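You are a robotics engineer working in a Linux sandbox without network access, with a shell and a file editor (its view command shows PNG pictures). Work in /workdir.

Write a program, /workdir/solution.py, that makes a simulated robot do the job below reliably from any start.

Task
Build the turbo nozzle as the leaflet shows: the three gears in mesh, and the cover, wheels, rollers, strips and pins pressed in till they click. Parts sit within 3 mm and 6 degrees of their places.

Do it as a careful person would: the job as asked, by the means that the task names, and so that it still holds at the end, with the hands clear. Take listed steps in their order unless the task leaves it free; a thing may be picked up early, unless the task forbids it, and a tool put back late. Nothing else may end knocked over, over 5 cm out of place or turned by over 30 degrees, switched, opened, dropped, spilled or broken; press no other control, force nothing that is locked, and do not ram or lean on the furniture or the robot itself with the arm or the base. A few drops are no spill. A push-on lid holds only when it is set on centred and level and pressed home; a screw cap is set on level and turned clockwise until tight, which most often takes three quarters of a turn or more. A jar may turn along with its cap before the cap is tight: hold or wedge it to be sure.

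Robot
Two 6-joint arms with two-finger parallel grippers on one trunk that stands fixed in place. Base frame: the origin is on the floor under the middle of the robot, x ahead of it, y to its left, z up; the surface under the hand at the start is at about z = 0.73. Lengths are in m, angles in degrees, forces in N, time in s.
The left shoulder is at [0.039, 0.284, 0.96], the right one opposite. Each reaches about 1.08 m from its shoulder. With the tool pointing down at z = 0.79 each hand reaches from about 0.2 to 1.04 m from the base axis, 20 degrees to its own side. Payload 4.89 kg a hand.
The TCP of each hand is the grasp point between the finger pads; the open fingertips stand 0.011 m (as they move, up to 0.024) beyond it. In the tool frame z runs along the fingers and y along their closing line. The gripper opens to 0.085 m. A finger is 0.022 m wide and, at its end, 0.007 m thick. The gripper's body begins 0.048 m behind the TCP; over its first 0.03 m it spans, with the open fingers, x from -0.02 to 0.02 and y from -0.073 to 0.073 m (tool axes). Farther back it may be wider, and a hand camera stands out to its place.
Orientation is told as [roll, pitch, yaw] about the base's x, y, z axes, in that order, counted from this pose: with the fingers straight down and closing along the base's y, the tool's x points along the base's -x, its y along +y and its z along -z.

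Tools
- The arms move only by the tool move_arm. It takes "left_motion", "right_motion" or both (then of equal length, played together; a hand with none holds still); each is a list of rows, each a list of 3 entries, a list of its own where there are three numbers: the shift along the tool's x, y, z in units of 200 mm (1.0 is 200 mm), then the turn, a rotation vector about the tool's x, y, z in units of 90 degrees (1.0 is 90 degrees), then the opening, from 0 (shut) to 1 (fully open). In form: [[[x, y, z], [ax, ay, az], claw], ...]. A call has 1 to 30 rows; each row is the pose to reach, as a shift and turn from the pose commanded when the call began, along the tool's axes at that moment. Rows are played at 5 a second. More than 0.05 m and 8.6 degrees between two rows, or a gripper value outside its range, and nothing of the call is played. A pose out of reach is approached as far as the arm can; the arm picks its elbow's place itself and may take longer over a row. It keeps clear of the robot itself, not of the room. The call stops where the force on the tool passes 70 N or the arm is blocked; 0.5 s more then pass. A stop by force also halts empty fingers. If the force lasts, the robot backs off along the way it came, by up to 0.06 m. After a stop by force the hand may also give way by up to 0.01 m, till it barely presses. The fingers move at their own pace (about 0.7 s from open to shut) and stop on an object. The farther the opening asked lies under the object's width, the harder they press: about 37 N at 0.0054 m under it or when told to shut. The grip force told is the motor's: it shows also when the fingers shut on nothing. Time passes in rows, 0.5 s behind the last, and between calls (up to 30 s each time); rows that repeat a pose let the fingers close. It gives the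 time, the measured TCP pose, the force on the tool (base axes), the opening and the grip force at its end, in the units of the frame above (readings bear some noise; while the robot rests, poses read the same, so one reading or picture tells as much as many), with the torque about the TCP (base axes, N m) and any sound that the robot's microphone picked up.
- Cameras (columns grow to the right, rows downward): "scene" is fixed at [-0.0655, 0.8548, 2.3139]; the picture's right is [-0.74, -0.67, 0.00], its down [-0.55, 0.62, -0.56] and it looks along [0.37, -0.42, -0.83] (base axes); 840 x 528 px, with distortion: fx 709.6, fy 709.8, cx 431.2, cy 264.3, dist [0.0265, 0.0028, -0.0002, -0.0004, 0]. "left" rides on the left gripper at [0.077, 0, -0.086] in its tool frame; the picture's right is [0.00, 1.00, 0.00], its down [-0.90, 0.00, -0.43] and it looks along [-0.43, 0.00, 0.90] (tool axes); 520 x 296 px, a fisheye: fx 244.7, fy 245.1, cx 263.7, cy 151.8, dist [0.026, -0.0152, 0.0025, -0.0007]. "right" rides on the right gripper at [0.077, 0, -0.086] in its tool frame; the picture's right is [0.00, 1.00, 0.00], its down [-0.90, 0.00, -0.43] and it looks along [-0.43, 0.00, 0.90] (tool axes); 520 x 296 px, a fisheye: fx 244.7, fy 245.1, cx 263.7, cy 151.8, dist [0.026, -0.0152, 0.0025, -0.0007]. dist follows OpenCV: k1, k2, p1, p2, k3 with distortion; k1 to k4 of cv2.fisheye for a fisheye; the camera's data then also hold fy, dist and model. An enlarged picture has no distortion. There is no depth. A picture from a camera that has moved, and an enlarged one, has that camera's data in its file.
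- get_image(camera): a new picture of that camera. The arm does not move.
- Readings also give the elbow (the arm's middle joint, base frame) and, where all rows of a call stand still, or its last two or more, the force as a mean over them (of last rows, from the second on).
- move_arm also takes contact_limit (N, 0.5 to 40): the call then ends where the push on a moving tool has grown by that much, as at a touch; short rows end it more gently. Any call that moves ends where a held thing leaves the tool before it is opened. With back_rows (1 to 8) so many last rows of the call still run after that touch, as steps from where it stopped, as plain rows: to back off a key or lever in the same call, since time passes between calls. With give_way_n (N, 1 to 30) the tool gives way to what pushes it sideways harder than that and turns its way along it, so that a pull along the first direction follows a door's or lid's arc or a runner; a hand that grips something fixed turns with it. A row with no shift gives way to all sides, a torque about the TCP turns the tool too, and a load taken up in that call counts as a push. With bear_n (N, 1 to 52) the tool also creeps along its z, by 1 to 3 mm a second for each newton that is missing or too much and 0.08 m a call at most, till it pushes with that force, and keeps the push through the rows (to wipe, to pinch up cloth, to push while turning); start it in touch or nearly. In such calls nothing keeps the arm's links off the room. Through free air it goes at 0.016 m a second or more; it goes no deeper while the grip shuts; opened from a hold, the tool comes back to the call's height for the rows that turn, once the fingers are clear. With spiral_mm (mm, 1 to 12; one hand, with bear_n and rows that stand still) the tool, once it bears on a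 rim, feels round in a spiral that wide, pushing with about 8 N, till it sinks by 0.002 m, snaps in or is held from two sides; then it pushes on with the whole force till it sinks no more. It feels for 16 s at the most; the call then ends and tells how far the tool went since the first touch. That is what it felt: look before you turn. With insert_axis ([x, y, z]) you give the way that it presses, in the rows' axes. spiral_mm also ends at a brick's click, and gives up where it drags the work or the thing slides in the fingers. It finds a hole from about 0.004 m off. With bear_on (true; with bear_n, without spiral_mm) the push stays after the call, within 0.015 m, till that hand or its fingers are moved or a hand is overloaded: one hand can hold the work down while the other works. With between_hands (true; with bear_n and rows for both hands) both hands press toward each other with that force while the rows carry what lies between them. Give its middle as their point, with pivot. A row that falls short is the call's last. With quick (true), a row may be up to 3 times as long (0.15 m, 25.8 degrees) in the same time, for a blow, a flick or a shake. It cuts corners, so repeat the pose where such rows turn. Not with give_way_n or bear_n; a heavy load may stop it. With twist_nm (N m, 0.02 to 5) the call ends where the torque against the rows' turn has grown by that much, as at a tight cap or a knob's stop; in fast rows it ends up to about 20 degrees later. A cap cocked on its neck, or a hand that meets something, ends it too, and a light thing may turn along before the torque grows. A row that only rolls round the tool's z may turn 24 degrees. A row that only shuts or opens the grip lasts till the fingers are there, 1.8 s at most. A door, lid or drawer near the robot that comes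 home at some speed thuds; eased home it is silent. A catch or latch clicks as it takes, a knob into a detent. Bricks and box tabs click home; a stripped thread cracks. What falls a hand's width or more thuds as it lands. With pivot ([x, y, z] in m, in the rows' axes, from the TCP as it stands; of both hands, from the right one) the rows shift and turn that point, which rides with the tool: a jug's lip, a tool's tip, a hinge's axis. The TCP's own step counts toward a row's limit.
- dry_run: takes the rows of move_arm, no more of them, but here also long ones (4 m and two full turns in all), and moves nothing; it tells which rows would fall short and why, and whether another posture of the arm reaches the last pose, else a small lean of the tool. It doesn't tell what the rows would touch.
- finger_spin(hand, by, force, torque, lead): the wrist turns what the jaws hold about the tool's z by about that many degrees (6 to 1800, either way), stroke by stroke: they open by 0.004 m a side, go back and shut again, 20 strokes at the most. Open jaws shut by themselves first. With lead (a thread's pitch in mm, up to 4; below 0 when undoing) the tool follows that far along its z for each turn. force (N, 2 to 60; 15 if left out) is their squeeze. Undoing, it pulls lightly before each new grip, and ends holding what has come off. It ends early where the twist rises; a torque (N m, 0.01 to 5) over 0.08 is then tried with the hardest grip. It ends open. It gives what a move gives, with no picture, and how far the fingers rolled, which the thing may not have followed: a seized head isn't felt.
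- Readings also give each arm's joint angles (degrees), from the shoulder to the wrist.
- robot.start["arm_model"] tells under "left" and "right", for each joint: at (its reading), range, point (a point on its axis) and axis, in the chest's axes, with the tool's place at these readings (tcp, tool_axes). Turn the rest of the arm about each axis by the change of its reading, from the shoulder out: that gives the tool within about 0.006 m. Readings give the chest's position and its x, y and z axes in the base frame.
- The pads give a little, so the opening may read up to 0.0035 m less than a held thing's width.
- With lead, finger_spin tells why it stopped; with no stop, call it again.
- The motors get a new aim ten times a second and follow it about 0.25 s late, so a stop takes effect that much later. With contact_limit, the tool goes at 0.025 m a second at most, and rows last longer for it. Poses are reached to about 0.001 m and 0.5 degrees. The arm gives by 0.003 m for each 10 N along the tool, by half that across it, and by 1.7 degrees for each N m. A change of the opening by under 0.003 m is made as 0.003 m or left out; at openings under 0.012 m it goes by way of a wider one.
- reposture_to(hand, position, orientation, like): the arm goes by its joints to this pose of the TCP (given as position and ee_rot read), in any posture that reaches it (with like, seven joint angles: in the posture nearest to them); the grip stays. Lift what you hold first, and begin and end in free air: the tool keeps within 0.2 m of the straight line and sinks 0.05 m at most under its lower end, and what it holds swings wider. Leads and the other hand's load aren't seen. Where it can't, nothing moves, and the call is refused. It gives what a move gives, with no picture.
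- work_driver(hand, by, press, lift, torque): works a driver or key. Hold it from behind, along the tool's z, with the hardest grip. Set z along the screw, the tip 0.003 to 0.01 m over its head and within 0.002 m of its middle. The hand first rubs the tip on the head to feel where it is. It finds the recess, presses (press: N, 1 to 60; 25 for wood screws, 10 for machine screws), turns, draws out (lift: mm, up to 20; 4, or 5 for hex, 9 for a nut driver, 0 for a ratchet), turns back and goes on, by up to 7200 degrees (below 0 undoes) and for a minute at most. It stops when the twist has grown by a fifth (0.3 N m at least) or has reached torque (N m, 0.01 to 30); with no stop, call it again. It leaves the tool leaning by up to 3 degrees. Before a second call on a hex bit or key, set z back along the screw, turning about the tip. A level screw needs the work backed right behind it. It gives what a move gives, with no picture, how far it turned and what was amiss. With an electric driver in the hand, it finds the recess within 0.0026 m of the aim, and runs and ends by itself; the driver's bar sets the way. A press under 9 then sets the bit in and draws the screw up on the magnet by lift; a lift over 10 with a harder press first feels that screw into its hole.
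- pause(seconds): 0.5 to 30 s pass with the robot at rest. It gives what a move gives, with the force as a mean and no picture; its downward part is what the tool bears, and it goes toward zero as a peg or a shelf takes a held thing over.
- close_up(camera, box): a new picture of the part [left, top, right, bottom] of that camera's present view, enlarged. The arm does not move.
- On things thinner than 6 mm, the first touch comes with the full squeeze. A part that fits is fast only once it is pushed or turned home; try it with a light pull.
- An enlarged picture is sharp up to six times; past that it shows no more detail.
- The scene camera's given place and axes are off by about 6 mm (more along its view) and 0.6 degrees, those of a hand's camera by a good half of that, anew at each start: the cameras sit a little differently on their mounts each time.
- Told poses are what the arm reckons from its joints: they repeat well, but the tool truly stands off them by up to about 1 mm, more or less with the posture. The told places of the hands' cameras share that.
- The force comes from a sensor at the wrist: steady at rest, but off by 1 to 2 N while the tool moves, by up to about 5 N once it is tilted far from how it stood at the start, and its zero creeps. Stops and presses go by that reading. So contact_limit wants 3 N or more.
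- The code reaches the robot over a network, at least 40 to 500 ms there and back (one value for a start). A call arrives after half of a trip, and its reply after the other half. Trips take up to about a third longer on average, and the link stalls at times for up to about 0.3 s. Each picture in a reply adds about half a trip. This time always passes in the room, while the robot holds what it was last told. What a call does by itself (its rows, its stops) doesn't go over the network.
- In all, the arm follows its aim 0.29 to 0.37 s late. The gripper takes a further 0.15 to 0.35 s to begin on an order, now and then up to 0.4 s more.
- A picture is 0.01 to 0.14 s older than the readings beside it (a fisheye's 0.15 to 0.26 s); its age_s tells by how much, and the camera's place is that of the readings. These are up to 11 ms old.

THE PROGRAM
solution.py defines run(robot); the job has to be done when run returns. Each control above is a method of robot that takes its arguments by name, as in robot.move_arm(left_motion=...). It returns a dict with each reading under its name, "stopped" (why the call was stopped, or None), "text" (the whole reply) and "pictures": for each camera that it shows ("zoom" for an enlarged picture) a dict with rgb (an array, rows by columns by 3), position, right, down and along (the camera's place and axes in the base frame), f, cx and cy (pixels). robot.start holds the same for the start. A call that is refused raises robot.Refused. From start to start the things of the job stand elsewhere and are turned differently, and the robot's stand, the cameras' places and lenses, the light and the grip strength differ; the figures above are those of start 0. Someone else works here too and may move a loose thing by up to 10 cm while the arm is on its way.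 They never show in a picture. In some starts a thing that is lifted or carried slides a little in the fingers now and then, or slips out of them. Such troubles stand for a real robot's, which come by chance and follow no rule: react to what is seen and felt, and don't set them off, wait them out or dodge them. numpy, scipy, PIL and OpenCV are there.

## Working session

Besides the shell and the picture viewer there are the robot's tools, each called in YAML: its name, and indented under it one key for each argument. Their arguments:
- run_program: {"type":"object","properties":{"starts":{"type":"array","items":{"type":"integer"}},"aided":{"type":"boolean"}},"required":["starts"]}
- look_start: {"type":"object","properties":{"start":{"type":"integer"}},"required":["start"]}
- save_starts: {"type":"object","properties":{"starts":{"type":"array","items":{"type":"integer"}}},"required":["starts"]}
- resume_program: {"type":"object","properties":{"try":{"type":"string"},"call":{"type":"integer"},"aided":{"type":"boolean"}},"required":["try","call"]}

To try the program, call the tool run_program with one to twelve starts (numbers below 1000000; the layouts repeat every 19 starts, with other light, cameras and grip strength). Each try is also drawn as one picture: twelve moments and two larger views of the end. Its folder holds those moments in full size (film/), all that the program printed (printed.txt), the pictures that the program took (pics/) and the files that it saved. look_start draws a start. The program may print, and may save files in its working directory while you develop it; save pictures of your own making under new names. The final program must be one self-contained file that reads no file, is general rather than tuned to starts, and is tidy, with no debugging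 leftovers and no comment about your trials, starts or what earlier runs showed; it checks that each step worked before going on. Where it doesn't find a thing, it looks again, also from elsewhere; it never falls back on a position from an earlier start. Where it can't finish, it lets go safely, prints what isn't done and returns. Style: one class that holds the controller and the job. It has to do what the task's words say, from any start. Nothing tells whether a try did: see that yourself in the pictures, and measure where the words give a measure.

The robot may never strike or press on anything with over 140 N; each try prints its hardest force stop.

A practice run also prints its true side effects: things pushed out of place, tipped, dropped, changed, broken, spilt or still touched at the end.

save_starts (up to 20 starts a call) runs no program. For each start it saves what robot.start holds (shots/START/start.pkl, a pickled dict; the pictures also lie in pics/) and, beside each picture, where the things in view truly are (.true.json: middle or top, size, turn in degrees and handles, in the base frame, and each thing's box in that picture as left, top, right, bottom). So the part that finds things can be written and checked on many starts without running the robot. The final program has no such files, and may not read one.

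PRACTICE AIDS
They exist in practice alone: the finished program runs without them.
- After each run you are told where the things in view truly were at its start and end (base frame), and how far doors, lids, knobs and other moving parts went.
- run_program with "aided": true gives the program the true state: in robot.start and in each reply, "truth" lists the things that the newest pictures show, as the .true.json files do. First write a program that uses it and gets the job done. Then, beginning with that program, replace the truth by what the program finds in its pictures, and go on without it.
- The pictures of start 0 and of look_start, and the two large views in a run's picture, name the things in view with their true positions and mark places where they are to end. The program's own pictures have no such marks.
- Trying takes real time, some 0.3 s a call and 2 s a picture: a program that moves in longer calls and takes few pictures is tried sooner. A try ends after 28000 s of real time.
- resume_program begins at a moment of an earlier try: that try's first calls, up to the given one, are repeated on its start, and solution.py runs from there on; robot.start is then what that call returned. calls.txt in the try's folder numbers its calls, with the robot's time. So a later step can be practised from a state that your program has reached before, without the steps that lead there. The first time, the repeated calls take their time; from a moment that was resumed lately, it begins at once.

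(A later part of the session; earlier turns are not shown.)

run_program:
  starts: [1003,1007,1000,1010,122,138,1012,1013,1014,1015,1016,1017]

```text
start 1003: the program ran to its end; ended at 783 s after 375 calls; force stops 0; side effects: none; picture: runs/032_start1003/film.png
truly, at the start (base frame, m): white bearing block middle [0.584, 0.373, 0.736], turned 174.0 degrees; white bearing block middle [0.481, 0.136, 0.736], turned -77.0 degrees; brush roll middle [0.8, 0.273, 0.758], turned 68.0 degrees; idler gear middle [0.698, 0.277, 0.755], turned 127.0 degrees; yellow turbine middle [0.69, 0.148, 0.764], turned -90.0 degrees; nozzle sole middle [0.77, -0.295, 0.755], turned -90.0 degrees; large rear wheel middle [0.69, -0.26, 0.763], turned -90.0 degrees; small blue roller middle [0.633, -0.289, 0.751], turned -102.0 degrees; bristle strip middle [0.498, -0.22, 0.747], turned 90.0 degrees; red lock pin middle [0.729, -0.544, 0.739], turned -116.0 degrees; large rear wheel middle [0.661, -0.387, 0.753], turned -10.0 degrees; small blue roller middle [0.625, -0.452, 0.751], turned 153.0 degrees; bristle strip middle [0.511, -0.438, 0.747], turned 134.0 degrees; red lock pin middle [0.668, -0.453, 0.751], turned 166.0 degrees; clear turbine cover middle [0.535, 0.235, 0.758], turned -82.0 degrees; nozzle housing middle [0.639, -0.06, 0.763], turned -90.0 degrees
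truly, at the end (base frame, m): white bearing block middle [0.591, -0.157, 0.763], turned -90.0 degrees; white bearing block middle [0.591, 0.038, 0.763], turned 90.0 degrees; brush roll middle [0.591, -0.06, 0.768], turned -90.0 degrees; idler gear middle [0.622, -0.094, 0.768], turned 90.0 degrees; yellow turbine middle [0.643, -0.068, 0.768], turned -90.0 degrees; nozzle sole middle [0.592, -0.059, 0.773], turned -90.0 degrees; large rear wheel middle [0.661, -0.148, 0.77], turned -90.0 degrees; small blue roller middle [0.552, -0.14, 0.779], turned 90.0 degrees; bristle strip middle [0.628, 0.032, 0.771], turned 90.0 degrees; red lock pin middle [0.591, -0.182, 0.767], turned 69.0 degrees; large rear wheel middle [0.661, 0.028, 0.77], turned 90.0 degrees; small blue roller middle [0.552, 0.02, 0.779], turned -90.0 degrees; bristle strip middle [0.627, -0.152, 0.771], turned 90.0 degrees; red lock pin middle [0.592, 0.062, 0.767], turned 116.0 degrees; clear turbine cover middle [0.646, -0.06, 0.777], turned -90.0 degrees
The turbo nozzle is built.

start 1007: the program ran to its end; ended at 1164 s after 456 calls; force stops 0; side effects: none; picture: runs/032_start1007/film.png
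truly, at the start (base frame, m): white bearing block middle [0.587, 0.433, 0.759], turned -54.0 degrees; white bearing block middle [0.504, 0.358, 0.747], turned -161.0 degrees; brush roll middle [0.925, 0.405, 0.746], turned -78.0 degrees; idler gear middle [0.654, 0.344, 0.755], turned 116.0 degrees; yellow turbine middle [0.69, 0.247, 0.764], turned -90.0 degrees; nozzle sole middle [0.77, -0.195, 0.755], turned -90.0 degrees; large rear wheel middle [0.782, 0.006, 0.753], turned -157.0 degrees; small blue roller middle [0.64, -0.136, 0.751], turned 40.0 degrees; bristle strip middle [0.499, -0.011, 0.743], turned -125.0 degrees; red lock pin middle [0.491, -0.165, 0.746], turned 169.0 degrees; large rear wheel middle [0.661, -0.24, 0.753], turned -157.0 degrees; small blue roller middle [0.599, -0.217, 0.751], turned 95.0 degrees; bristle strip middle [0.582, -0.337, 0.748], turned 94.0 degrees; red lock pin middle [0.649, -0.344, 0.751], turned 58.0 degrees; clear turbine cover middle [0.511, 0.261, 0.755], turned 167.0 degrees; nozzle housing middle [0.639, 0.04, 0.763], turned -90.0 degrees
truly, at the end (base frame, m): white bearing block middle [0.592, -0.057, 0.763], turned -90.0 degrees; white bearing block middle [0.592, 0.138, 0.763], turned -90.0 degrees; brush roll middle [0.592, 0.041, 0.768], turned -90.0 degrees; idler gear middle [0.623, 0.006, 0.768], turned 90.0 degrees; yellow turbine middle [0.644, 0.033, 0.768], turned -90.0 degrees; nozzle sole middle [0.593, 0.04, 0.773], turned -90.0 degrees; large rear wheel middle [0.663, 0.129, 0.77], turned 90.0 degrees; small blue roller middle [0.554, 0.121, 0.779], turned 90.0 degrees; bristle strip middle [0.629, -0.051, 0.771], turned 90.0 degrees; red lock pin middle [0.593, -0.081, 0.767], turned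 -123.0 degrees; large rear wheel middle [0.663, -0.047, 0.77], turned 90.0 degrees; small blue roller middle [0.554, -0.039, 0.779], turned 90.0 degrees; bristle strip middle [0.629, 0.133, 0.771], turned 90.0 degrees; red lock pin middle [0.593, 0.163, 0.767], turned 110.0 degrees; clear turbine cover middle [0.648, 0.041, 0.777], turned -90.0 degrees
The turbo nozzle is built.

start 1000: the program ran to its end; ended at 1042 s after 480 calls; force stops 0; side effects: none; picture: runs/032_start1000/film.png
truly, at the start (base frame, m): white bearing block middle [0.42, 0.313, 0.743], turned -93.0 degrees; white bearing block middle [0.558, 0.299, 0.759], turned -143.0 degrees; brush roll middle [0.901, 0.444, 0.746], turned -59.0 degrees; idler gear middle [0.648, 0.407, 0.755], turned -76.0 degrees; yellow turbine middle [0.723, 0.083, 0.762], turned 106.0 degrees; nozzle sole middle [0.72, -0.195, 0.755], turned -90.0 degrees; large rear wheel middle [0.656, -0.19, 0.753], turned -160.0 degrees; small blue roller middle [0.57, -0.16, 0.754], turned -90.0 degrees; bristle strip middle [0.452, -0.105, 0.744], turned -115.0 degrees; red lock pin middle [0.61, -0.403, 0.739], turned -163.0 degrees; large rear wheel middle [0.475, -0.181, 0.753], turned -160.0 degrees; small blue roller middle [0.666, -0.377, 0.739], turned -174.0 degrees; bristle strip middle [0.482, -0.295, 0.748], turned -25.0 degrees; red lock pin middle [0.54, -0.122, 0.751], turned -41.0 degrees; clear turbine cover middle [0.525, 0.415, 0.758], turned -174.0 degrees; nozzle housing middle [0.589, 0.04, 0.763], turned -90.0 degrees
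truly, at the end (base frame, m): white bearing block middle [0.542, 0.139, 0.763], turned 90.0 degrees; white bearing block middle [0.542, -0.055, 0.763], turned -90.0 degrees; brush roll middle [0.542, 0.042, 0.768], turned -90.0 degrees; idler gear middle [0.573, 0.007, 0.768], turned -90.0 degrees; yellow turbine middle [0.594, 0.033, 0.768], turned -90.0 degrees; nozzle sole middle [0.542, 0.041, 0.773], turned -90.0 degrees; large rear wheel middle [0.613, -0.047, 0.77], turned 90.0 degrees; small blue roller middle [0.504, 0.121, 0.779], turned -90.0 degrees; bristle strip middle [0.579, -0.051, 0.771], turned -90.0 degrees; red lock pin middle [0.543, -0.081, 0.767], turned 118.0 degrees; large rear wheel middle [0.613, 0.129, 0.77], turned 90.0 degrees; small blue roller middle [0.504, -0.039, 0.779], turned -90.0 degrees; bristle strip middle [0.579, 0.133, 0.771], turned -90.0 degrees; red lock pin middle [0.543, 0.163, 0.767], turned 99.0 degrees; clear turbine cover middle [0.598, 0.041, 0.777], turned -90.0 degrees
The turbo nozzle is built.

start 1010: the program ran to its end; ended at 971 s after 458 calls; force stops 0; side effects: none; picture: runs/032_start1010/film.png
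truly, at the start (base frame, m): white bearing block middle [0.451, 0.127, 0.747], turned 92.0 degrees; white bearing block middle [0.441, 0.196, 0.736], turned 7.0 degrees; brush roll middle [0.72, 0.21, 0.761], turned -90.0 degrees; idler gear middle [0.616, 0.28, 0.755], turned -84.0 degrees; yellow turbine middle [0.64, 0.148, 0.764], turned -90.0 degrees; nozzle sole middle [0.711, -0.37, 0.755], turned -85.0 degrees; large rear wheel middle [0.749, -0.123, 0.753], turned -142.0 degrees; small blue roller middle [0.594, -0.232, 0.751], turned -90.0 degrees; bristle strip middle [0.471, -0.278, 0.748], turned -124.0 degrees; red lock pin middle [0.532, -0.264, 0.751], turned -129.0 degrees; large rear wheel middle [0.595, -0.375, 0.753], turned -142.0 degrees; small blue roller middle [0.608, -0.29, 0.751], turned 106.0 degrees; bristle strip middle [0.479, -0.456, 0.748], turned -12.0 degrees; red lock pin middle [0.599, -0.481, 0.739], turned -71.0 degrees; clear turbine cover middle [0.482, 0.268, 0.758], turned -118.0 degrees; nozzle housing middle [0.589, -0.06, 0.763], turned -90.0 degrees
truly, at the end (base frame, m): white bearing block middle [0.542, -0.156, 0.763], turned 90.0 degrees; white bearing block middle [0.542, 0.038, 0.763], turned 90.0 degrees; brush roll middle [0.542, -0.059, 0.768], turned -90.0 degrees; idler gear middle [0.572, -0.093, 0.768], turned -91.0 degrees; yellow turbine middle [0.594, -0.067, 0.768], turned -90.0 degrees; nozzle sole middle [0.542, -0.059, 0.773], turned -90.0 degrees; large rear wheel middle [0.612, 0.029, 0.77], turned -90.0 degrees; small blue roller middle [0.503, 0.021, 0.779], turned 90.0 degrees; bristle strip middle [0.578, -0.151, 0.771], turned -90.0 degrees; red lock pin middle [0.542, -0.181, 0.767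], turned -86.0 degrees; large rear wheel middle [0.612, -0.147, 0.77], turned -90.0 degrees; small blue roller middle [0.503, -0.139, 0.779], turned 90.0 degrees; bristle strip middle [0.578, 0.033, 0.771], turned -90.0 degrees; red lock pin middle [0.542, 0.063, 0.767], turned 19.0 degrees; clear turbine cover middle [0.597, -0.059, 0.777], turned -90.0 degrees
The turbo nozzle is built.

start 122: the program ran to its end; ended at 926 s after 404 calls; force stops 0; side effects: none; picture: runs/032_start122/film.png
truly, at the start (base frame, m): white bearing block middle [0.665, 0.15, 0.759], turned 12.0 degrees; white bearing block middle [0.577, 0.112, 0.736], turned 179.0 degrees; brush roll middle [0.928, 0.256, 0.755], turned 157.0 degrees; idler gear middle [0.816, 0.334, 0.755], turned 145.0 degrees; yellow turbine middle [0.763, 0.16, 0.762], turned -81.0 degrees; nozzle sole middle [0.87, -0.295, 0.755], turned -90.0 degrees; large rear wheel middle [0.79, -0.26, 0.763], turned -90.0 degrees; small blue roller middle [0.723, -0.227, 0.751], turned 82.0 degrees; bristle strip middle [0.769, -0.44, 0.748], turned 166.0 degrees; red lock pin middle [0.641, -0.307, 0.751], turned -134.0 degrees; large rear wheel middle [0.79, -0.33, 0.763], turned -90.0 degrees; small blue roller middle [0.754, -0.362, 0.751], turned 0.0 degrees; bristle strip middle [0.621, -0.456, 0.748], turned 88.0 degrees; red lock pin middle [0.598, -0.223, 0.739], turned -140.0 degrees; clear turbine cover middle [0.637, 0.272, 0.758], turned 90.0 degrees; nozzle housing middle [0.739, -0.06, 0.763], turned -90.0 degrees
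truly, at the end (base frame, m): white bearing block middle [0.692, -0.156, 0.763], turned 90.0 degrees; white bearing block middle [0.692, 0.038, 0.763], turned -90.0 degrees; brush roll middle [0.692, -0.059, 0.768], turned -90.0 degrees; idler gear middle [0.723, -0.093, 0.768], turned 90.0 degrees; yellow turbine middle [0.744, -0.066, 0.768], turned -90.0 degrees; nozzle sole middle [0.693, -0.058, 0.773], turned -90.0 degrees; large rear wheel middle [0.762, -0.147, 0.77], turned -90.0 degrees; small blue roller middle [0.654, 0.021, 0.779], turned 90.0 degrees; bristle strip middle [0.728, -0.151, 0.771], turned 90.0 degrees; red lock pin middle [0.693, -0.181, 0.767], turned -88.0 degrees; large rear wheel middle [0.763, 0.029, 0.77], turned -90.0 degrees; small blue roller middle [0.653, -0.139, 0.779], turned 90.0 degrees; bristle strip middle [0.729, 0.033, 0.771], turned 90.0 degrees; red lock pin middle [0.693, 0.063, 0.767], turned 94.0 degrees; clear turbine cover middle [0.748, -0.059, 0.777], turned -90.0 degrees
The turbo nozzle is built.

start 138: the program ran to its end; ended at 879 s after 406 calls; force stops 0; side effects: none; picture: runs/032_start138/film.png
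truly, at the start (base frame, m): white bearing block middle [0.577, 0.411, 0.759], turned -2.0 degrees; white bearing block middle [0.616, 0.401, 0.759], turned 140.0 degrees; brush roll middle [0.82, 0.31, 0.761], turned -90.0 degrees; idler gear middle [0.556, 0.106, 0.743], turned -151.0 degrees; yellow turbine middle [0.74, 0.248, 0.764], turned -90.0 degrees; nozzle sole middle [0.82, -0.195, 0.755], turned -90.0 degrees; large rear wheel middle [0.74, -0.16, 0.763], turned -90.0 degrees; small blue roller middle [0.685, -0.16, 0.751], turned 14.0 degrees; bristle strip middle [0.603, -0.175, 0.759], turned -90.0 degrees; red lock pin middle [0.714, -0.207, 0.751], turned -18.0 degrees; large rear wheel middle [0.703, -0.307, 0.753], turned -160.0 degrees; small blue roller middle [0.67, -0.23, 0.754], turned -90.0 degrees; bristle strip middle [0.566, -0.304, 0.748], turned -57.0 degrees; red lock pin middle [0.541, -0.152, 0.746], turned -176.0 degrees; clear turbine cover middle [0.533, 0.263, 0.754], turned -57.0 degrees; nozzle housing middle [0.689, 0.04, 0.763], turned -90.0 degrees
truly, at the end (base frame, m): white bearing block middle [0.642, 0.138, 0.763], turned -90.0 degrees; white bearing block middle [0.642, -0.056, 0.763], turned 90.0 degrees; brush roll middle [0.642, 0.041, 0.768], turned -90.0 degrees; idler gear middle [0.673, 0.006, 0.768], turned -90.0 degrees; yellow turbine middle [0.694, 0.033, 0.768], turned -90.0 degrees; nozzle sole middle [0.642, 0.04, 0.773], turned -90.0 degrees; large rear wheel middle [0.712, -0.047, 0.77], turned -90.0 degrees; small blue roller middle [0.603, -0.039, 0.779], turned 90.0 degrees; bristle strip middle [0.678, 0.133, 0.771], turned -90.0 degrees; red lock pin middle [0.642, 0.163, 0.767], turned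 124.0 degrees; large rear wheel middle [0.712, 0.129, 0.77], turned 90.0 degrees; small blue roller middle [0.603, 0.121, 0.779], turned -90.0 degrees; bristle strip middle [0.678, -0.051, 0.771], turned 90.0 degrees; red lock pin middle [0.642, -0.081, 0.767], turned -109.0 degrees; clear turbine cover middle [0.697, 0.041, 0.777], turned -90.0 degrees
The turbo nozzle is built.

start 1012: the program ran to its end; ended at 1367 s after 572 calls; force stops 0; side effects: none; picture: runs/032_start1012/film.png
truly, at the start (base frame, m): white bearing block middle [0.577, 0.411, 0.759], turned -2.0 degrees; white bearing block middle [0.616, 0.401, 0.759], turned 140.0 degrees; brush roll middle [0.82, 0.31, 0.761], turned -90.0 degrees; idler gear middle [0.556, 0.106, 0.743], turned -151.0 degrees; yellow turbine middle [0.74, 0.248, 0.764], turned -90.0 degrees; nozzle sole middle [0.82, -0.195, 0.755], turned -90.0 degrees; large rear wheel middle [0.74, -0.16, 0.763], turned -90.0 degrees; small blue roller middle [0.685, -0.16, 0.751], turned 14.0 degrees; bristle strip middle [0.603, -0.175, 0.759], turned -90.0 degrees; red lock pin middle [0.714, -0.207, 0.751], turned -18.0 degrees; large rear wheel middle [0.703, -0.307, 0.753], turned -160.0 degrees; small blue roller middle [0.67, -0.23, 0.754], turned -90.0 degrees; bristle strip middle [0.566, -0.304, 0.748], turned -57.0 degrees; red lock pin middle [0.541, -0.152, 0.746], turned -176.0 degrees; clear turbine cover middle [0.533, 0.263, 0.754], turned -57.0 degrees; nozzle housing middle [0.689, 0.04, 0.763], turned -90.0 degrees
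truly, at the end (base frame, m): white bearing block middle [0.642, -0.056, 0.763], turned -90.0 degrees; white bearing block middle [0.642, 0.138, 0.763], turned 90.0 degrees; brush roll middle [0.642, 0.04, 0.768], turned -90.0 degrees; idler gear middle [0.673, 0.007, 0.768], turned -90.0 degrees; yellow turbine middle [0.694, 0.032, 0.768], turned -90.0 degrees; nozzle sole middle [0.642, 0.04, 0.773], turned -90.0 degrees; large rear wheel middle [0.712, -0.048, 0.77], turned -90.0 degrees; small blue roller middle [0.604, 0.121, 0.779], turned -90.0 degrees; bristle strip middle [0.679, 0.133, 0.771], turned -90.0 degrees; red lock pin middle [0.643, 0.163, 0.767], turned 124.0 degrees; large rear wheel middle [0.713, 0.128, 0.77], turned 90.0 degrees; small blue roller middle [0.603, -0.039, 0.779], turned -90.0 degrees; bristle strip middle [0.678, -0.051, 0.771], turned 90.0 degrees; red lock pin middle [0.642, -0.081, 0.767], turned -133.0 degrees; clear turbine cover middle [0.697, 0.04, 0.777], turned -90.0 degrees
The turbo nozzle is built.

start 1013: the program ran to its end; ended at 1287 s after 544 calls; force stops 0; side effects: none; picture: runs/032_start1013/film.png
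truly, at the start (base frame, m): white bearing block middle [0.588, 0.306, 0.759], turned 100.0 degrees; white bearing block middle [0.687, 0.239, 0.759], turned -45.0 degrees; brush roll middle [0.82, 0.21, 0.761], turned -90.0 degrees; idler gear middle [0.787, 0.452, 0.743], turned 1.0 degrees; yellow turbine middle [0.71, 0.135, 0.762], turned 84.0 degrees; nozzle sole middle [0.82, -0.295, 0.755], turned -90.0 degrees; large rear wheel middle [0.829, -0.122, 0.753], turned -90.0 degrees; small blue roller middle [0.67, -0.26, 0.754], turned -90.0 degrees; bristle strip middle [0.706, -0.332, 0.748], turned 103.0 degrees; red lock pin middle [0.77, -0.394, 0.751], turned 77.0 degrees; large rear wheel middle [0.717, -0.48, 0.741], turned -34.0 degrees; small blue roller middle [0.767, -0.442, 0.751], turned -90.0 degrees; bristle strip middle [0.628, -0.457, 0.748], turned 116.0 degrees; red lock pin middle [0.641, -0.321, 0.751], turned 132.0 degrees; clear turbine cover middle [0.58, 0.157, 0.756], turned 24.0 degrees; nozzle housing middle [0.689, -0.06, 0.763], turned -90.0 degrees
truly, at the end (base frame, m): white bearing block middle [0.642, -0.158, 0.763], turned 90.0 degrees; white bearing block middle [0.642, 0.036, 0.763], turned -90.0 degrees; brush roll middle [0.642, -0.061, 0.768], turned -90.0 degrees; idler gear middle [0.672, -0.095, 0.768], turned -90.0 degrees; yellow turbine middle [0.694, -0.069, 0.768], turned -90.0 degrees; nozzle sole middle [0.642, -0.061, 0.773], turned -90.0 degrees; large rear wheel middle [0.712, -0.149, 0.77], turned 90.0 degrees; small blue roller middle [0.603, 0.019, 0.779], turned -90.0 degrees; bristle strip middle [0.678, -0.153, 0.771], turned 90.0 degrees; red lock pin middle [0.642, 0.061, 0.767], turned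 102.0 degrees; large rear wheel middle [0.712, 0.027, 0.77], turned 90.0 degrees; small blue roller middle [0.603, -0.141, 0.779], turned 90.0 degrees; bristle strip middle [0.678, 0.031, 0.771], turned 90.0 degrees; red lock pin middle [0.642, -0.183, 0.767], turned -70.0 degrees; clear turbine cover middle [0.697, -0.061, 0.777], turned -90.0 degrees
The turbo nozzle is built.

start 1014: the program ran to its end; ended at 1266 s after 556 calls; force stops 0; side effects: none; picture: runs/032_start1014/film.png
truly, at the start (base frame, m): white bearing block middle [0.602, 0.236, 0.759], turned -12.0 degrees; white bearing block middle [0.474, 0.345, 0.743], turned 87.0 degrees; brush roll middle [0.825, 0.34, 0.756], turned -20.0 degrees; idler gear middle [0.68, 0.406, 0.755], turned 141.0 degrees; yellow turbine middle [0.69, 0.248, 0.764], turned -90.0 degrees; nozzle sole middle [0.77, -0.195, 0.755], turned -90.0 degrees; large rear wheel middle [0.69, -0.16, 0.763], turned -90.0 degrees; small blue roller middle [0.769, -0.006, 0.751], turned -63.0 degrees; bristle strip middle [0.619, -0.264, 0.748], turned -10.0 degrees; red lock pin middle [0.704, -0.334, 0.751], turned 12.0 degrees; large rear wheel middle [0.499, -0.119, 0.742], turned -180.0 degrees; small blue roller middle [0.477, -0.018, 0.739], turned 178.0 degrees; bristle strip middle [0.599, -0.365, 0.746], turned -164.0 degrees; red lock pin middle [0.645, -0.221, 0.751], turned 40.0 degrees; clear turbine cover middle [0.502, 0.425, 0.754], turned -151.0 degrees; nozzle housing middle [0.639, 0.04, 0.763], turned -90.0 degrees
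truly, at the end (base frame, m): white bearing block middle [0.593, -0.056, 0.763], turned -90.0 degrees; white bearing block middle [0.593, 0.138, 0.763], turned -90.0 degrees; brush roll middle [0.592, 0.041, 0.768], turned -90.0 degrees; idler gear middle [0.623, 0.007, 0.768], turned 90.0 degrees; yellow turbine middle [0.644, 0.034, 0.768], turned -90.0 degrees; nozzle sole middle [0.593, 0.042, 0.773], turned -90.0 degrees; large rear wheel middle [0.663, -0.047, 0.77], turned -90.0 degrees; small blue roller middle [0.554, -0.039, 0.779], turned 90.0 degrees; bristle strip middle [0.629, 0.133, 0.771], turned -90.0 degrees; red lock pin middle [0.593, -0.081, 0.767], turned -78.0 degrees; large rear wheel middle [0.663, 0.129, 0.77], turned -90.0 degrees; small blue roller middle [0.554, 0.121, 0.779], turned -90.0 degrees; bristle strip middle [0.629, -0.051, 0.771], turned 90.0 degrees; red lock pin middle [0.593, 0.163, 0.767], turned 64.0 degrees; clear turbine cover middle [0.648, 0.041, 0.777], turned -90.0 degrees
The turbo nozzle is built.

start 1015: the program ran to its end; ended at 1061 s after 496 calls; force stops 0; side effects: none; picture: runs/032_start1015/film.png
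truly, at the start (base frame, m): white bearing block middle [0.665, 0.15, 0.759], turned 12.0 degrees; white bearing block middle [0.578, 0.112, 0.736], turned 179.0 degrees; brush roll middle [0.929, 0.255, 0.755], turned 157.0 degrees; idler gear middle [0.816, 0.333, 0.755], turned 145.0 degrees; yellow turbine middle [0.763, 0.16, 0.762], turned -81.0 degrees; nozzle sole middle [0.87, -0.295, 0.755], turned -90.0 degrees; large rear wheel middle [0.79, -0.26, 0.763], turned -90.0 degrees; small blue roller middle [0.723, -0.227, 0.751], turned 82.0 degrees; bristle strip middle [0.769, -0.44, 0.748], turned 166.0 degrees; red lock pin middle [0.641, -0.308, 0.751], turned -135.0 degrees; large rear wheel middle [0.79, -0.33, 0.763], turned -90.0 degrees; small blue roller middle [0.754, -0.362, 0.751], turned 0.0 degrees; bristle strip middle [0.621, -0.456, 0.748], turned 88.0 degrees; red lock pin middle [0.597, -0.223, 0.739], turned -140.0 degrees; clear turbine cover middle [0.637, 0.272, 0.758], turned 90.0 degrees; nozzle housing middle [0.739, -0.06, 0.763], turned -90.0 degrees
truly, at the end (base frame, m): white bearing block middle [0.693, -0.157, 0.763], turned 90.0 degrees; white bearing block middle [0.693, 0.037, 0.763], turned -90.0 degrees; brush roll middle [0.692, -0.06, 0.768], turned -90.0 degrees; yellow turbine middle [0.744, -0.067, 0.768], turned -90.0 degrees; nozzle sole middle [0.692, -0.06, 0.773], turned -90.0 degrees; large rear wheel middle [0.763, -0.147, 0.77], turned -90.0 degrees; small blue roller middle [0.654, 0.021, 0.779], turned 90.0 degrees; bristle strip middle [0.729, -0.151, 0.771], turned 90.0 degrees; red lock pin middle [0.693, -0.181, 0.767], turned -89.0 degrees; large rear wheel middle [0.763, 0.029, 0.77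], turned -90.0 degrees; small blue roller middle [0.654, -0.139, 0.779], turned 90.0 degrees; bristle strip middle [0.729, 0.033, 0.771], turned 90.0 degrees; red lock pin middle [0.693, 0.063, 0.767], turned 85.0 degrees; clear turbine cover middle [0.748, -0.059, 0.777], turned -90.0 degrees
The turbo nozzle is built.

start 1016: the program ran to its end; ended at 1167 s after 535 calls; force stops 0; side effects: none; picture: runs/032_start1016/film.png
truly, at the start (base frame, m): white bearing block middle [0.551, 0.475, 0.736], turned 55.0 degrees; white bearing block middle [0.553, 0.386, 0.759], turned -50.0 degrees; brush roll middle [0.8, 0.341, 0.757], turned -26.0 degrees; idler gear middle [0.656, 0.297, 0.755], turned -137.0 degrees; yellow turbine middle [0.795, 0.005, 0.762], turned -65.0 degrees; nozzle sole middle [0.77, -0.195, 0.755], turned -90.0 degrees; large rear wheel middle [0.703, -0.197, 0.753], turned -27.0 degrees; small blue roller middle [0.62, -0.16, 0.754], turned -90.0 degrees; bristle strip middle [0.582, -0.169, 0.748], turned -96.0 degrees; red lock pin middle [0.803, -0.375, 0.739], turned -118.0 degrees; large rear wheel middle [0.498, -0.156, 0.742], turned -180.0 degrees; small blue roller middle [0.664, -0.292, 0.751], turned 44.0 degrees; bristle strip middle [0.595, -0.35, 0.748], turned 2.0 degrees; red lock pin middle [0.716, -0.326, 0.751], turned -46.0 degrees; clear turbine cover middle [0.51, 0.264, 0.754], turned 34.0 degrees; nozzle housing middle [0.639, 0.04, 0.763], turned -90.0 degrees
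truly, at the end (base frame, m): white bearing block middle [0.592, 0.138, 0.763], turned -90.0 degrees; white bearing block middle [0.593, -0.056, 0.763], turned -90.0 degrees; brush roll middle [0.592, 0.041, 0.768], turned -90.0 degrees; idler gear middle [0.623, 0.007, 0.768], turned -90.0 degrees; yellow turbine middle [0.645, 0.033, 0.768], turned -90.0 degrees; nozzle sole middle [0.592, 0.041, 0.773], turned -90.0 degrees; large rear wheel middle [0.663, -0.047, 0.77], turned 90.0 degrees; small blue roller middle [0.554, 0.121, 0.779], turned -90.0 degrees; bristle strip middle [0.629, 0.133, 0.771], turned -90.0 degrees; red lock pin middle [0.593, 0.163, 0.767], turned 72.0 degrees; large rear wheel middle [0.663, 0.129, 0.77], turned -90.0 degrees; small blue roller middle [0.554, -0.039, 0.779], turned -90.0 degrees; bristle strip middle [0.629, -0.051, 0.771], turned 90.0 degrees; red lock pin middle [0.593, -0.081, 0.767], turned -80.0 degrees; clear turbine cover middle [0.648, 0.041, 0.777], turned -90.0 degrees
The turbo nozzle is built.

start 1017: the program ran to its end; ended at 1191 s after 535 calls; force stops 0; side effects: none; picture: runs/032_start1017/film.png
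truly, at the start (base frame, m): white bearing block middle [0.547, 0.234, 0.759], turned 92.0 degrees; white bearing block middle [0.626, 0.291, 0.759], turned -162.0 degrees; brush roll middle [0.77, 0.31, 0.761], turned -90.0 degrees; idler gear middle [0.67, 0.497, 0.739], turned -43.0 degrees; yellow turbine middle [0.69, 0.247, 0.764], turned -90.0 degrees; nozzle sole middle [0.77, -0.195, 0.755], turned -90.0 degrees; large rear wheel middle [0.661, -0.144, 0.753], turned 180.0 degrees; small blue roller middle [0.62, -0.16, 0.754], turned -90.0 degrees; bristle strip middle [0.582, -0.215, 0.748], turned -137.0 degrees; red lock pin middle [0.662, -0.299, 0.751], turned 155.0 degrees; large rear wheel middle [0.52, -0.151, 0.753], turned 180.0 degrees; small blue roller middle [0.667, -0.451, 0.739], turned -144.0 degrees; bristle strip middle [0.445, -0.281, 0.736], turned 62.0 degrees; red lock pin middle [0.617, -0.262, 0.751], turned -173.0 degrees; clear turbine cover middle [0.527, 0.37, 0.758], turned 70.0 degrees; nozzle housing middle [0.639, 0.04, 0.763], turned -90.0 degrees
truly, at the end (base frame, m): white bearing block middle [0.591, -0.057, 0.763], turned 90.0 degrees; white bearing block middle [0.591, 0.138, 0.763], turned -90.0 degrees; brush roll middle [0.592, 0.041, 0.768], turned -90.0 degrees; idler gear middle [0.622, 0.006, 0.768], turned 90.0 degrees; yellow turbine middle [0.643, 0.034, 0.768], turned -91.0 degrees; nozzle sole middle [0.592, 0.04, 0.773], turned -90.0 degrees; large rear wheel middle [0.662, 0.129, 0.77], turned -90.0 degrees; small blue roller middle [0.553, -0.039, 0.779], turned 89.0 degrees; bristle strip middle [0.628, -0.051, 0.771], turned 90.0 degrees; red lock pin middle [0.592, -0.081, 0.767], turned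 -78.0 degrees; large rear wheel middle [0.662, -0.047, 0.77], turned -90.0 degrees; small blue roller middle [0.553, 0.121, 0.779], turned -90.0 degrees; bristle strip middle [0.628, 0.133, 0.771], turned 90.0 degrees; red lock pin middle [0.592, 0.163, 0.767], turned 114.0 degrees; clear turbine cover middle [0.647, 0.041, 0.777], turned -90.0 degrees
The turbo nozzle is built.
```

```bash
cd /workdir; python3 dev/st.py 032; grep -H MODE runs/032_*/log.txt; for r in 1012 1013 1014 1015 1016 1017; do echo == $r; grep -E "FLIP|DROPPED|way round|inspect (cover|sole)|LOST" runs/032_start$r/log.txt | cut -c1-110; done
```

```text
1000 3:F~ 4:Fhl^~hl 5:F~ 9:vhv~~vF 14:Fhl
1003 
1007 3:F~~ 9:v~Fl
1010 0:NvvF 2:F~ 3:F~ 7:Fm?.F
1012 3:FL.Fm?.F 4:FDL.F 5:FL.FL.vvF~DL.F 8:F~ 12:FL.F
1013 3:F~ 5:vvv.vvvF
1014 3:F~ 4:FL.F 5:FL.FL.vvF 9:vFl 12:FL.FL.F
1015 0:Fl 2:FCAF~ 3:F~ 5:vv.vvF 8:v~F 9:v~F
1016 4:F~ 5:vv.vvF~24^ 9:vvF 14:Fhl
1017 3:F~lh 4:FDL.F 5:FL.FL.F 8:v~F 9:vvF 12:FL...FL.F
122 4:FmFl^~ 9:v~F
138 
runs/032_start1000/log.txt:   89 MODE ('none', ())
runs/032_start1003/log.txt:   94 MODE ('none', ())
runs/032_start1007/log.txt:  108 MODE ('none', ())
runs/032_start1010/log.txt:   91 MODE ('none', ())
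runs/032_start1012/log.txt:  114 MODE ('toss', (3, 5, 5, 12))
runs/032_start1013/log.txt:  105 MODE ('flip', (90, 180, -90))
runs/032_start1014/log.txt:  103 MODE ('toss', (4, 5, 5, 12, 12))
runs/032_start1015/log.txt:   96 MODE ('flip', (90, 180))
runs/032_start1016/log.txt:   95 MODE ('flip', (90, 180))
runs/032_start1017/log.txt:   96 MODE ('toss', (5, 5, 12, 12))
runs/032_start122/log.txt:   99 MODE ('none', ())
runs/032_start138/log.txt:   94 MODE ('none', ())
== 1012
  259 DROPPED turbine [ 83.37 133.68  86.09]
  261 LOST turbine [ 83.44 141.34 119.11] 0.00
  366 LOST brush roll [165.05 248.22 102.11] 0.00
  424 inspect cover -> cover [-106.94  223.7     9.91] [ 0.14 -0.07  0.99] 1.26 0.80 0.93 -0.44 pic 68
  432 way round [-0.03  0.02 -0.59 -0.82]
  449 DROPPED cover [-83.03 188.13  89.63]
  451 LOST cover [-86.88 188.59 121.31] 0.00
  465 inspect cover -> cover [-141.4   194.01    2.23] [-0.   -0.01  1.  ] 1.18 0.74 0.89 -1.97 pic 75
  473 way round [-0.03 -0.79 -0.79 -0.87]
  489 DROPPED cover [-80.84 133.31  82.43]
  492 LOST cover [-80.6  133.26 114.21] 0.00
  508 inspect cover -> cover [-212.16  151.36    3.61] [-0.   -0.01 -1.  ] 1.03 0.67 0.72 -0.34 pic 82
  518 way round [-0.12 -0.86 -0.76 -0.69]
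  565 inspect cover -> cover [-187.85  -79.09   11.99] [-1. -0. -0.] 0.91 0.69 0.45 -1.23 pic 89
  572 way round [-0.02 -0.84 -0.81 -0.73]
  618 inspect cover -> cover [-191.15   19.77    2.8 ] [0. 0. 1.] 1.15 0.71 0.89 -0.69 pic 96
  628 way round [-0.75  0.01 -0.84 -0.92]
  645 LOST cover [-192.23   20.19  114.61] 0.00
  666 inspect cover -> cover [-163.82   23.71    2.52] [-0.02 -0.01  1.  ] 1.10 0.67 0.86 -1.71 pic 103
  674 way round [ 0.02 -0.7  -0.9  -0.63]
 1090 inspect sole -> sole [ 178.42 -235.44   11.81] [-0.01  0.    1.  ] 1.10 0.82 0.57 -0.14 pic 157
 1096 way round [0.71 0.6 ]
 1114 DROPPED sole [ 129.88 -170.71   79.08]
 1116 LOST sole [ 108.26 -164.56  113.93] 0.00
 1131 inspect sole -> sole [ 170.65 -234.49   11.66] [-0.01 -0.    1.  ] 1.10 0.81 0.58 -0.30 pic 163
 1137 way round [0.7  0.59]
== 1013
  320 inspect cover -> cover [-63.15 215.23  11.76] [ 0.15 -0.13  0.98] 1.28 0.82 0.92 -2.07 pic 52
  328 way round [ 0.04 -0.84 -0.94 -0.98]
  328 FLIP 90 True
  366 inspect cover -> cover [ 18.97 330.12  25.11] [-1.   -0.   -0.01] 1.06 0.70 0.72 -0.07 pic 59
  376 way round [-0.02 -0.87 -0.81 -0.77]
  376 FLIP 180 True
  412 inspect cover -> cover [-20.07 220.19  14.6 ] [ 0.   -0.01 -1.  ] 1.17 0.72 0.91 -1.53 pic 66
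  421 way round [-0.06 -0.77 -0.79 -0.52]
  421 FLIP -90 True
  451 FLIPPED
  462 inspect cover -> cover [-19.86 339.67  24.4 ] [ 1.   -0.01  0.01] 1.13 0.72 0.83 -1.08 pic 74
  471 way round [-0.   -0.79 -0.84 -0.74]
  515 inspect cover -> cover [-190.09   -4.93    3.21] [-0.01 -0.    1.  ] 1.05 0.71 0.68 -0.62 pic 81
  524 way round [-0.75 -0.87 -0.91 -0.08]
  565 inspect cover -> cover [-189.1  -140.48   13.76] [-1.   -0.    0.01] 1.03 0.73 0.60 0.51 pic 88
  573 way round [-0.   -0.92 -0.89 -0.82]
  612 inspect cover -> cover [-189.25 -239.93    3.34] [-0.01  0.    1.  ] 1.16 0.75 0.82 -0.20 pic 95
  621 way round [-0.02 -0.8  -0.96 -0.89]
 1105 inspect sole -> sole [ 178.29 -235.66   12.32] [-0.01 -0.    1.  ] 1.08 0.79 0.57 0.20 pic 159
 1111 way round [0.75 0.63]
== 1014
  328 DROPPED brush roll [189.01 299.12  89.35]
  331 LOST brush roll [190.64 298.14 109.69] 0.00
  384 inspect cover -> cover [-86.98 385.37  10.21] [0.17 0.06 0.98] 1.28 0.86 0.82 -0.11 pic 62
  392 way round [-0.01 -0.83 -0.93 -0.86]
  408 DROPPED cover [-69.86 337.95  89.14]
  410 LOST cover [-73.07 342.47 120.39] 0.00
  423 inspect cover -> cover [-96.89 444.81   3.34] [-0. -0.  1.] 1.21 0.78 0.87 -0.23 pic 69
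  430 way round [ 0.02 -0.67 -0.96 -0.87]
  446 DROPPED cover [-81.37 399.85  82.44]
  448 LOST cover [-81.33 399.6  114.49] 0.00
  463 inspect cover -> cover [-127.13  525.85    3.04] [-0.  0. -1.] 1.12 0.76 0.73 -0.55 pic 76
  470 way round [-0.11 -0.84 -0.72 -0.86]
  513 inspect cover -> cover [-189.58 -110.67   12.68] [-1. -0.  0.] 1.14 0.81 0.66 -0.59 pic 83
  521 way round [-0.01 -0.93 -0.87 -0.82]
  558 inspect cover -> cover [-188.94 -210.      2.82] [-0.01  0.    1.  ] 1.24 0.81 0.84 -1.01 pic 90
  568 way round [-0.   -0.81 -0.97 -0.92]
 1006 inspect sole -> sole [ 179.4  -234.96   11.87] [-0.  0.  1.] 1.18 0.90 0.56 0.18 pic 149
 1011 way round [0.77 0.63]
 1029 DROPPED sole [ 130.03 -170.05   79.98]
 1031 LOST sole [ 108.19 -164.09  114.33] 0.00
 1046 inspect sole -> sole [ 170.33 -234.03   12.12] [-0.  0.  1.] 1.18 0.89 0.58 0.48 pic 155
 1052 way round [0.75 0.64]
 1068 DROPPED sole [ 119.32 -164.54   79.42]
 1070 LOST sole [  97.09 -158.    113.93] 0.00
 1085 inspect sole -> sole [ 160.96 -233.49   12.3 ] [ 0. -0.  1.] 1.19 0.86 0.66 0.60 pic 161
 1090 way round [0.63 0.77]
== 1015
  335 inspect cover -> cover [-54.16 332.02  14.34] [-0.01 -0.    1.  ] 1.25 0.82 0.85 -1.14 pic 58
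  343 way round [ 0.05 -0.87 -0.94 -0.88]
  343 FLIP 90 True
  378 inspect cover -> cover [  7.93 219.94  23.89] [-1. -0. -0.] 1.09 0.74 0.71 -1.30 pic 65
  386 way round [-0.07 -0.87 -0.84 -0.9 ]
  386 FLIP 180 True
  414 FLIPPED
  425 inspect cover -> cover [-10.41 339.12  15.28] [-0.01 -0.01 -1.  ] 1.15 0.73 0.84 -0.72 pic 73
  432 way round [-0.08 -0.84 -0.83 -0.87]
  471 inspect cover -> cover [ -9.43 219.1   24.23] [-1.  0. -0.] 1.05 0.66 0.78 -0.87 pic 80
  477 way round [-0.01 -0.85 -0.87 -0.85]
  511 inspect cover -> cover [ -9.57 320.54  14.36] [ 0.   -0.03  1.  ] 1.18 0.75 0.88 -2.38 pic 87
  519 way round [-0.17 -0.82 -0.89 -0.7 ]
  886 inspect sole -> sole [ 178.64 -235.39   12.04] [-0.01  0.    1.  ] 1.09 0.81 0.56 0.09 pic 141
  891 way round [0.71 0.59]
== 1016
  292 inspect cover -> cover [-80.24 223.63   9.98] [ 0.09 -0.12  0.99] 1.24 0.78 0.92 -1.74 pic 52
  298 way round [ 0.01 -0.84 -0.91 -0.95]
  298 FLIP 90 True
  333 inspect cover -> cover [ 18.28 331.    24.2 ] [-1. -0. -0.] 1.04 0.71 0.66 -1.10 pic 59
  342 way round [-0.09 -0.83 -0.83 -0.84]
  342 FLIP 180 True
  369 FLIPPED
  381 inspect cover -> cover [-21.09 219.9   14.3 ] [-0.01 -0.01  1.  ] 1.14 0.70 0.88 -1.97 pic 67
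  388 way round [-0.83 -0.86 -0.9  -0.09]
  426 inspect cover -> cover [-140.15  140.48   11.93] [-1.  0. -0.] 1.00 0.72 0.57 -1.15 pic 74
  432 way round [-0.04 -0.77 -0.77 -0.87]
  467 inspect cover -> cover [ -8.82 230.39  13.6 ] [0.02 0.02 1.  ] 1.19 0.76 0.93 -3.06 pic 81
  475 way round [-0.65 -0.17 -0.66 -0.93]
  989 inspect sole -> sole [ 179.01 -235.11   11.68] [-0.  0.  1.] 1.10 0.84 0.53 -0.27 pic 151
  994 way round [0.71 0.61]
== 1017
  279 LOST brush roll [178.87 268.8   58.03] 0.00
  332 inspect cover -> cover [-63.59 329.72  14.91] [-0.01 -0.01  1.  ] 1.28 0.85 0.87 -0.51 pic 56
  340 way round [ 0.03 -0.83 -0.93 -0.82]
  355 DROPPED cover [-42.11 269.38  83.13]
  357 LOST cover [-42.23 269.07 114.63] 0.00
  369 inspect cover -> cover [-49.   302.93  14.76] [-0.02 -0.01  1.  ] 1.23 0.79 0.89 -0.76 pic 63
  377 way round [ 0.04 -0.81 -0.92 -0.82]
  391 DROPPED cover [-37.8  270.86  82.47]
  393 LOST cover [-38.33 270.26 114.43] 0.00
  406 inspect cover -> cover [-31.23 298.71  15.02] [-0.01 -0.01  1.  ] 1.27 0.84 0.87 -1.08 pic 70
  414 way round [ 0.03 -0.84 -0.92 -0.84]
  917 inspect sole -> sole [ 178.51 -235.62   11.64] [-0.01  0.    1.  ] 1.06 0.78 0.55 -0.70 pic 139
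  922 way round [0.71 0.58]
  940 DROPPED sole [ 129.95 -171.01   79.28]
  942 LOST sole [ 108.42 -164.62  113.33] 0.00
  973 inspect sole -> sole [ 168.93 -234.33   11.6 ] [ 0.01 -0.    1.  ] 1.10 0.78 0.62 -0.66 pic 147
  978 way round [0.57 0.7 ]
  995 DROPPED sole [ 118.75 -163.52   79.83]
  996 LOST sole [  97.33 -157.8   114.83] 0.00
 1011 inspect sole -> sole [ 162.33 -233.67   11.68] [ 0.01 -0.    1.  ] 1.10 0.79 0.63 -0.50 pic 153
 1017 way round [0.58 0.67]
```

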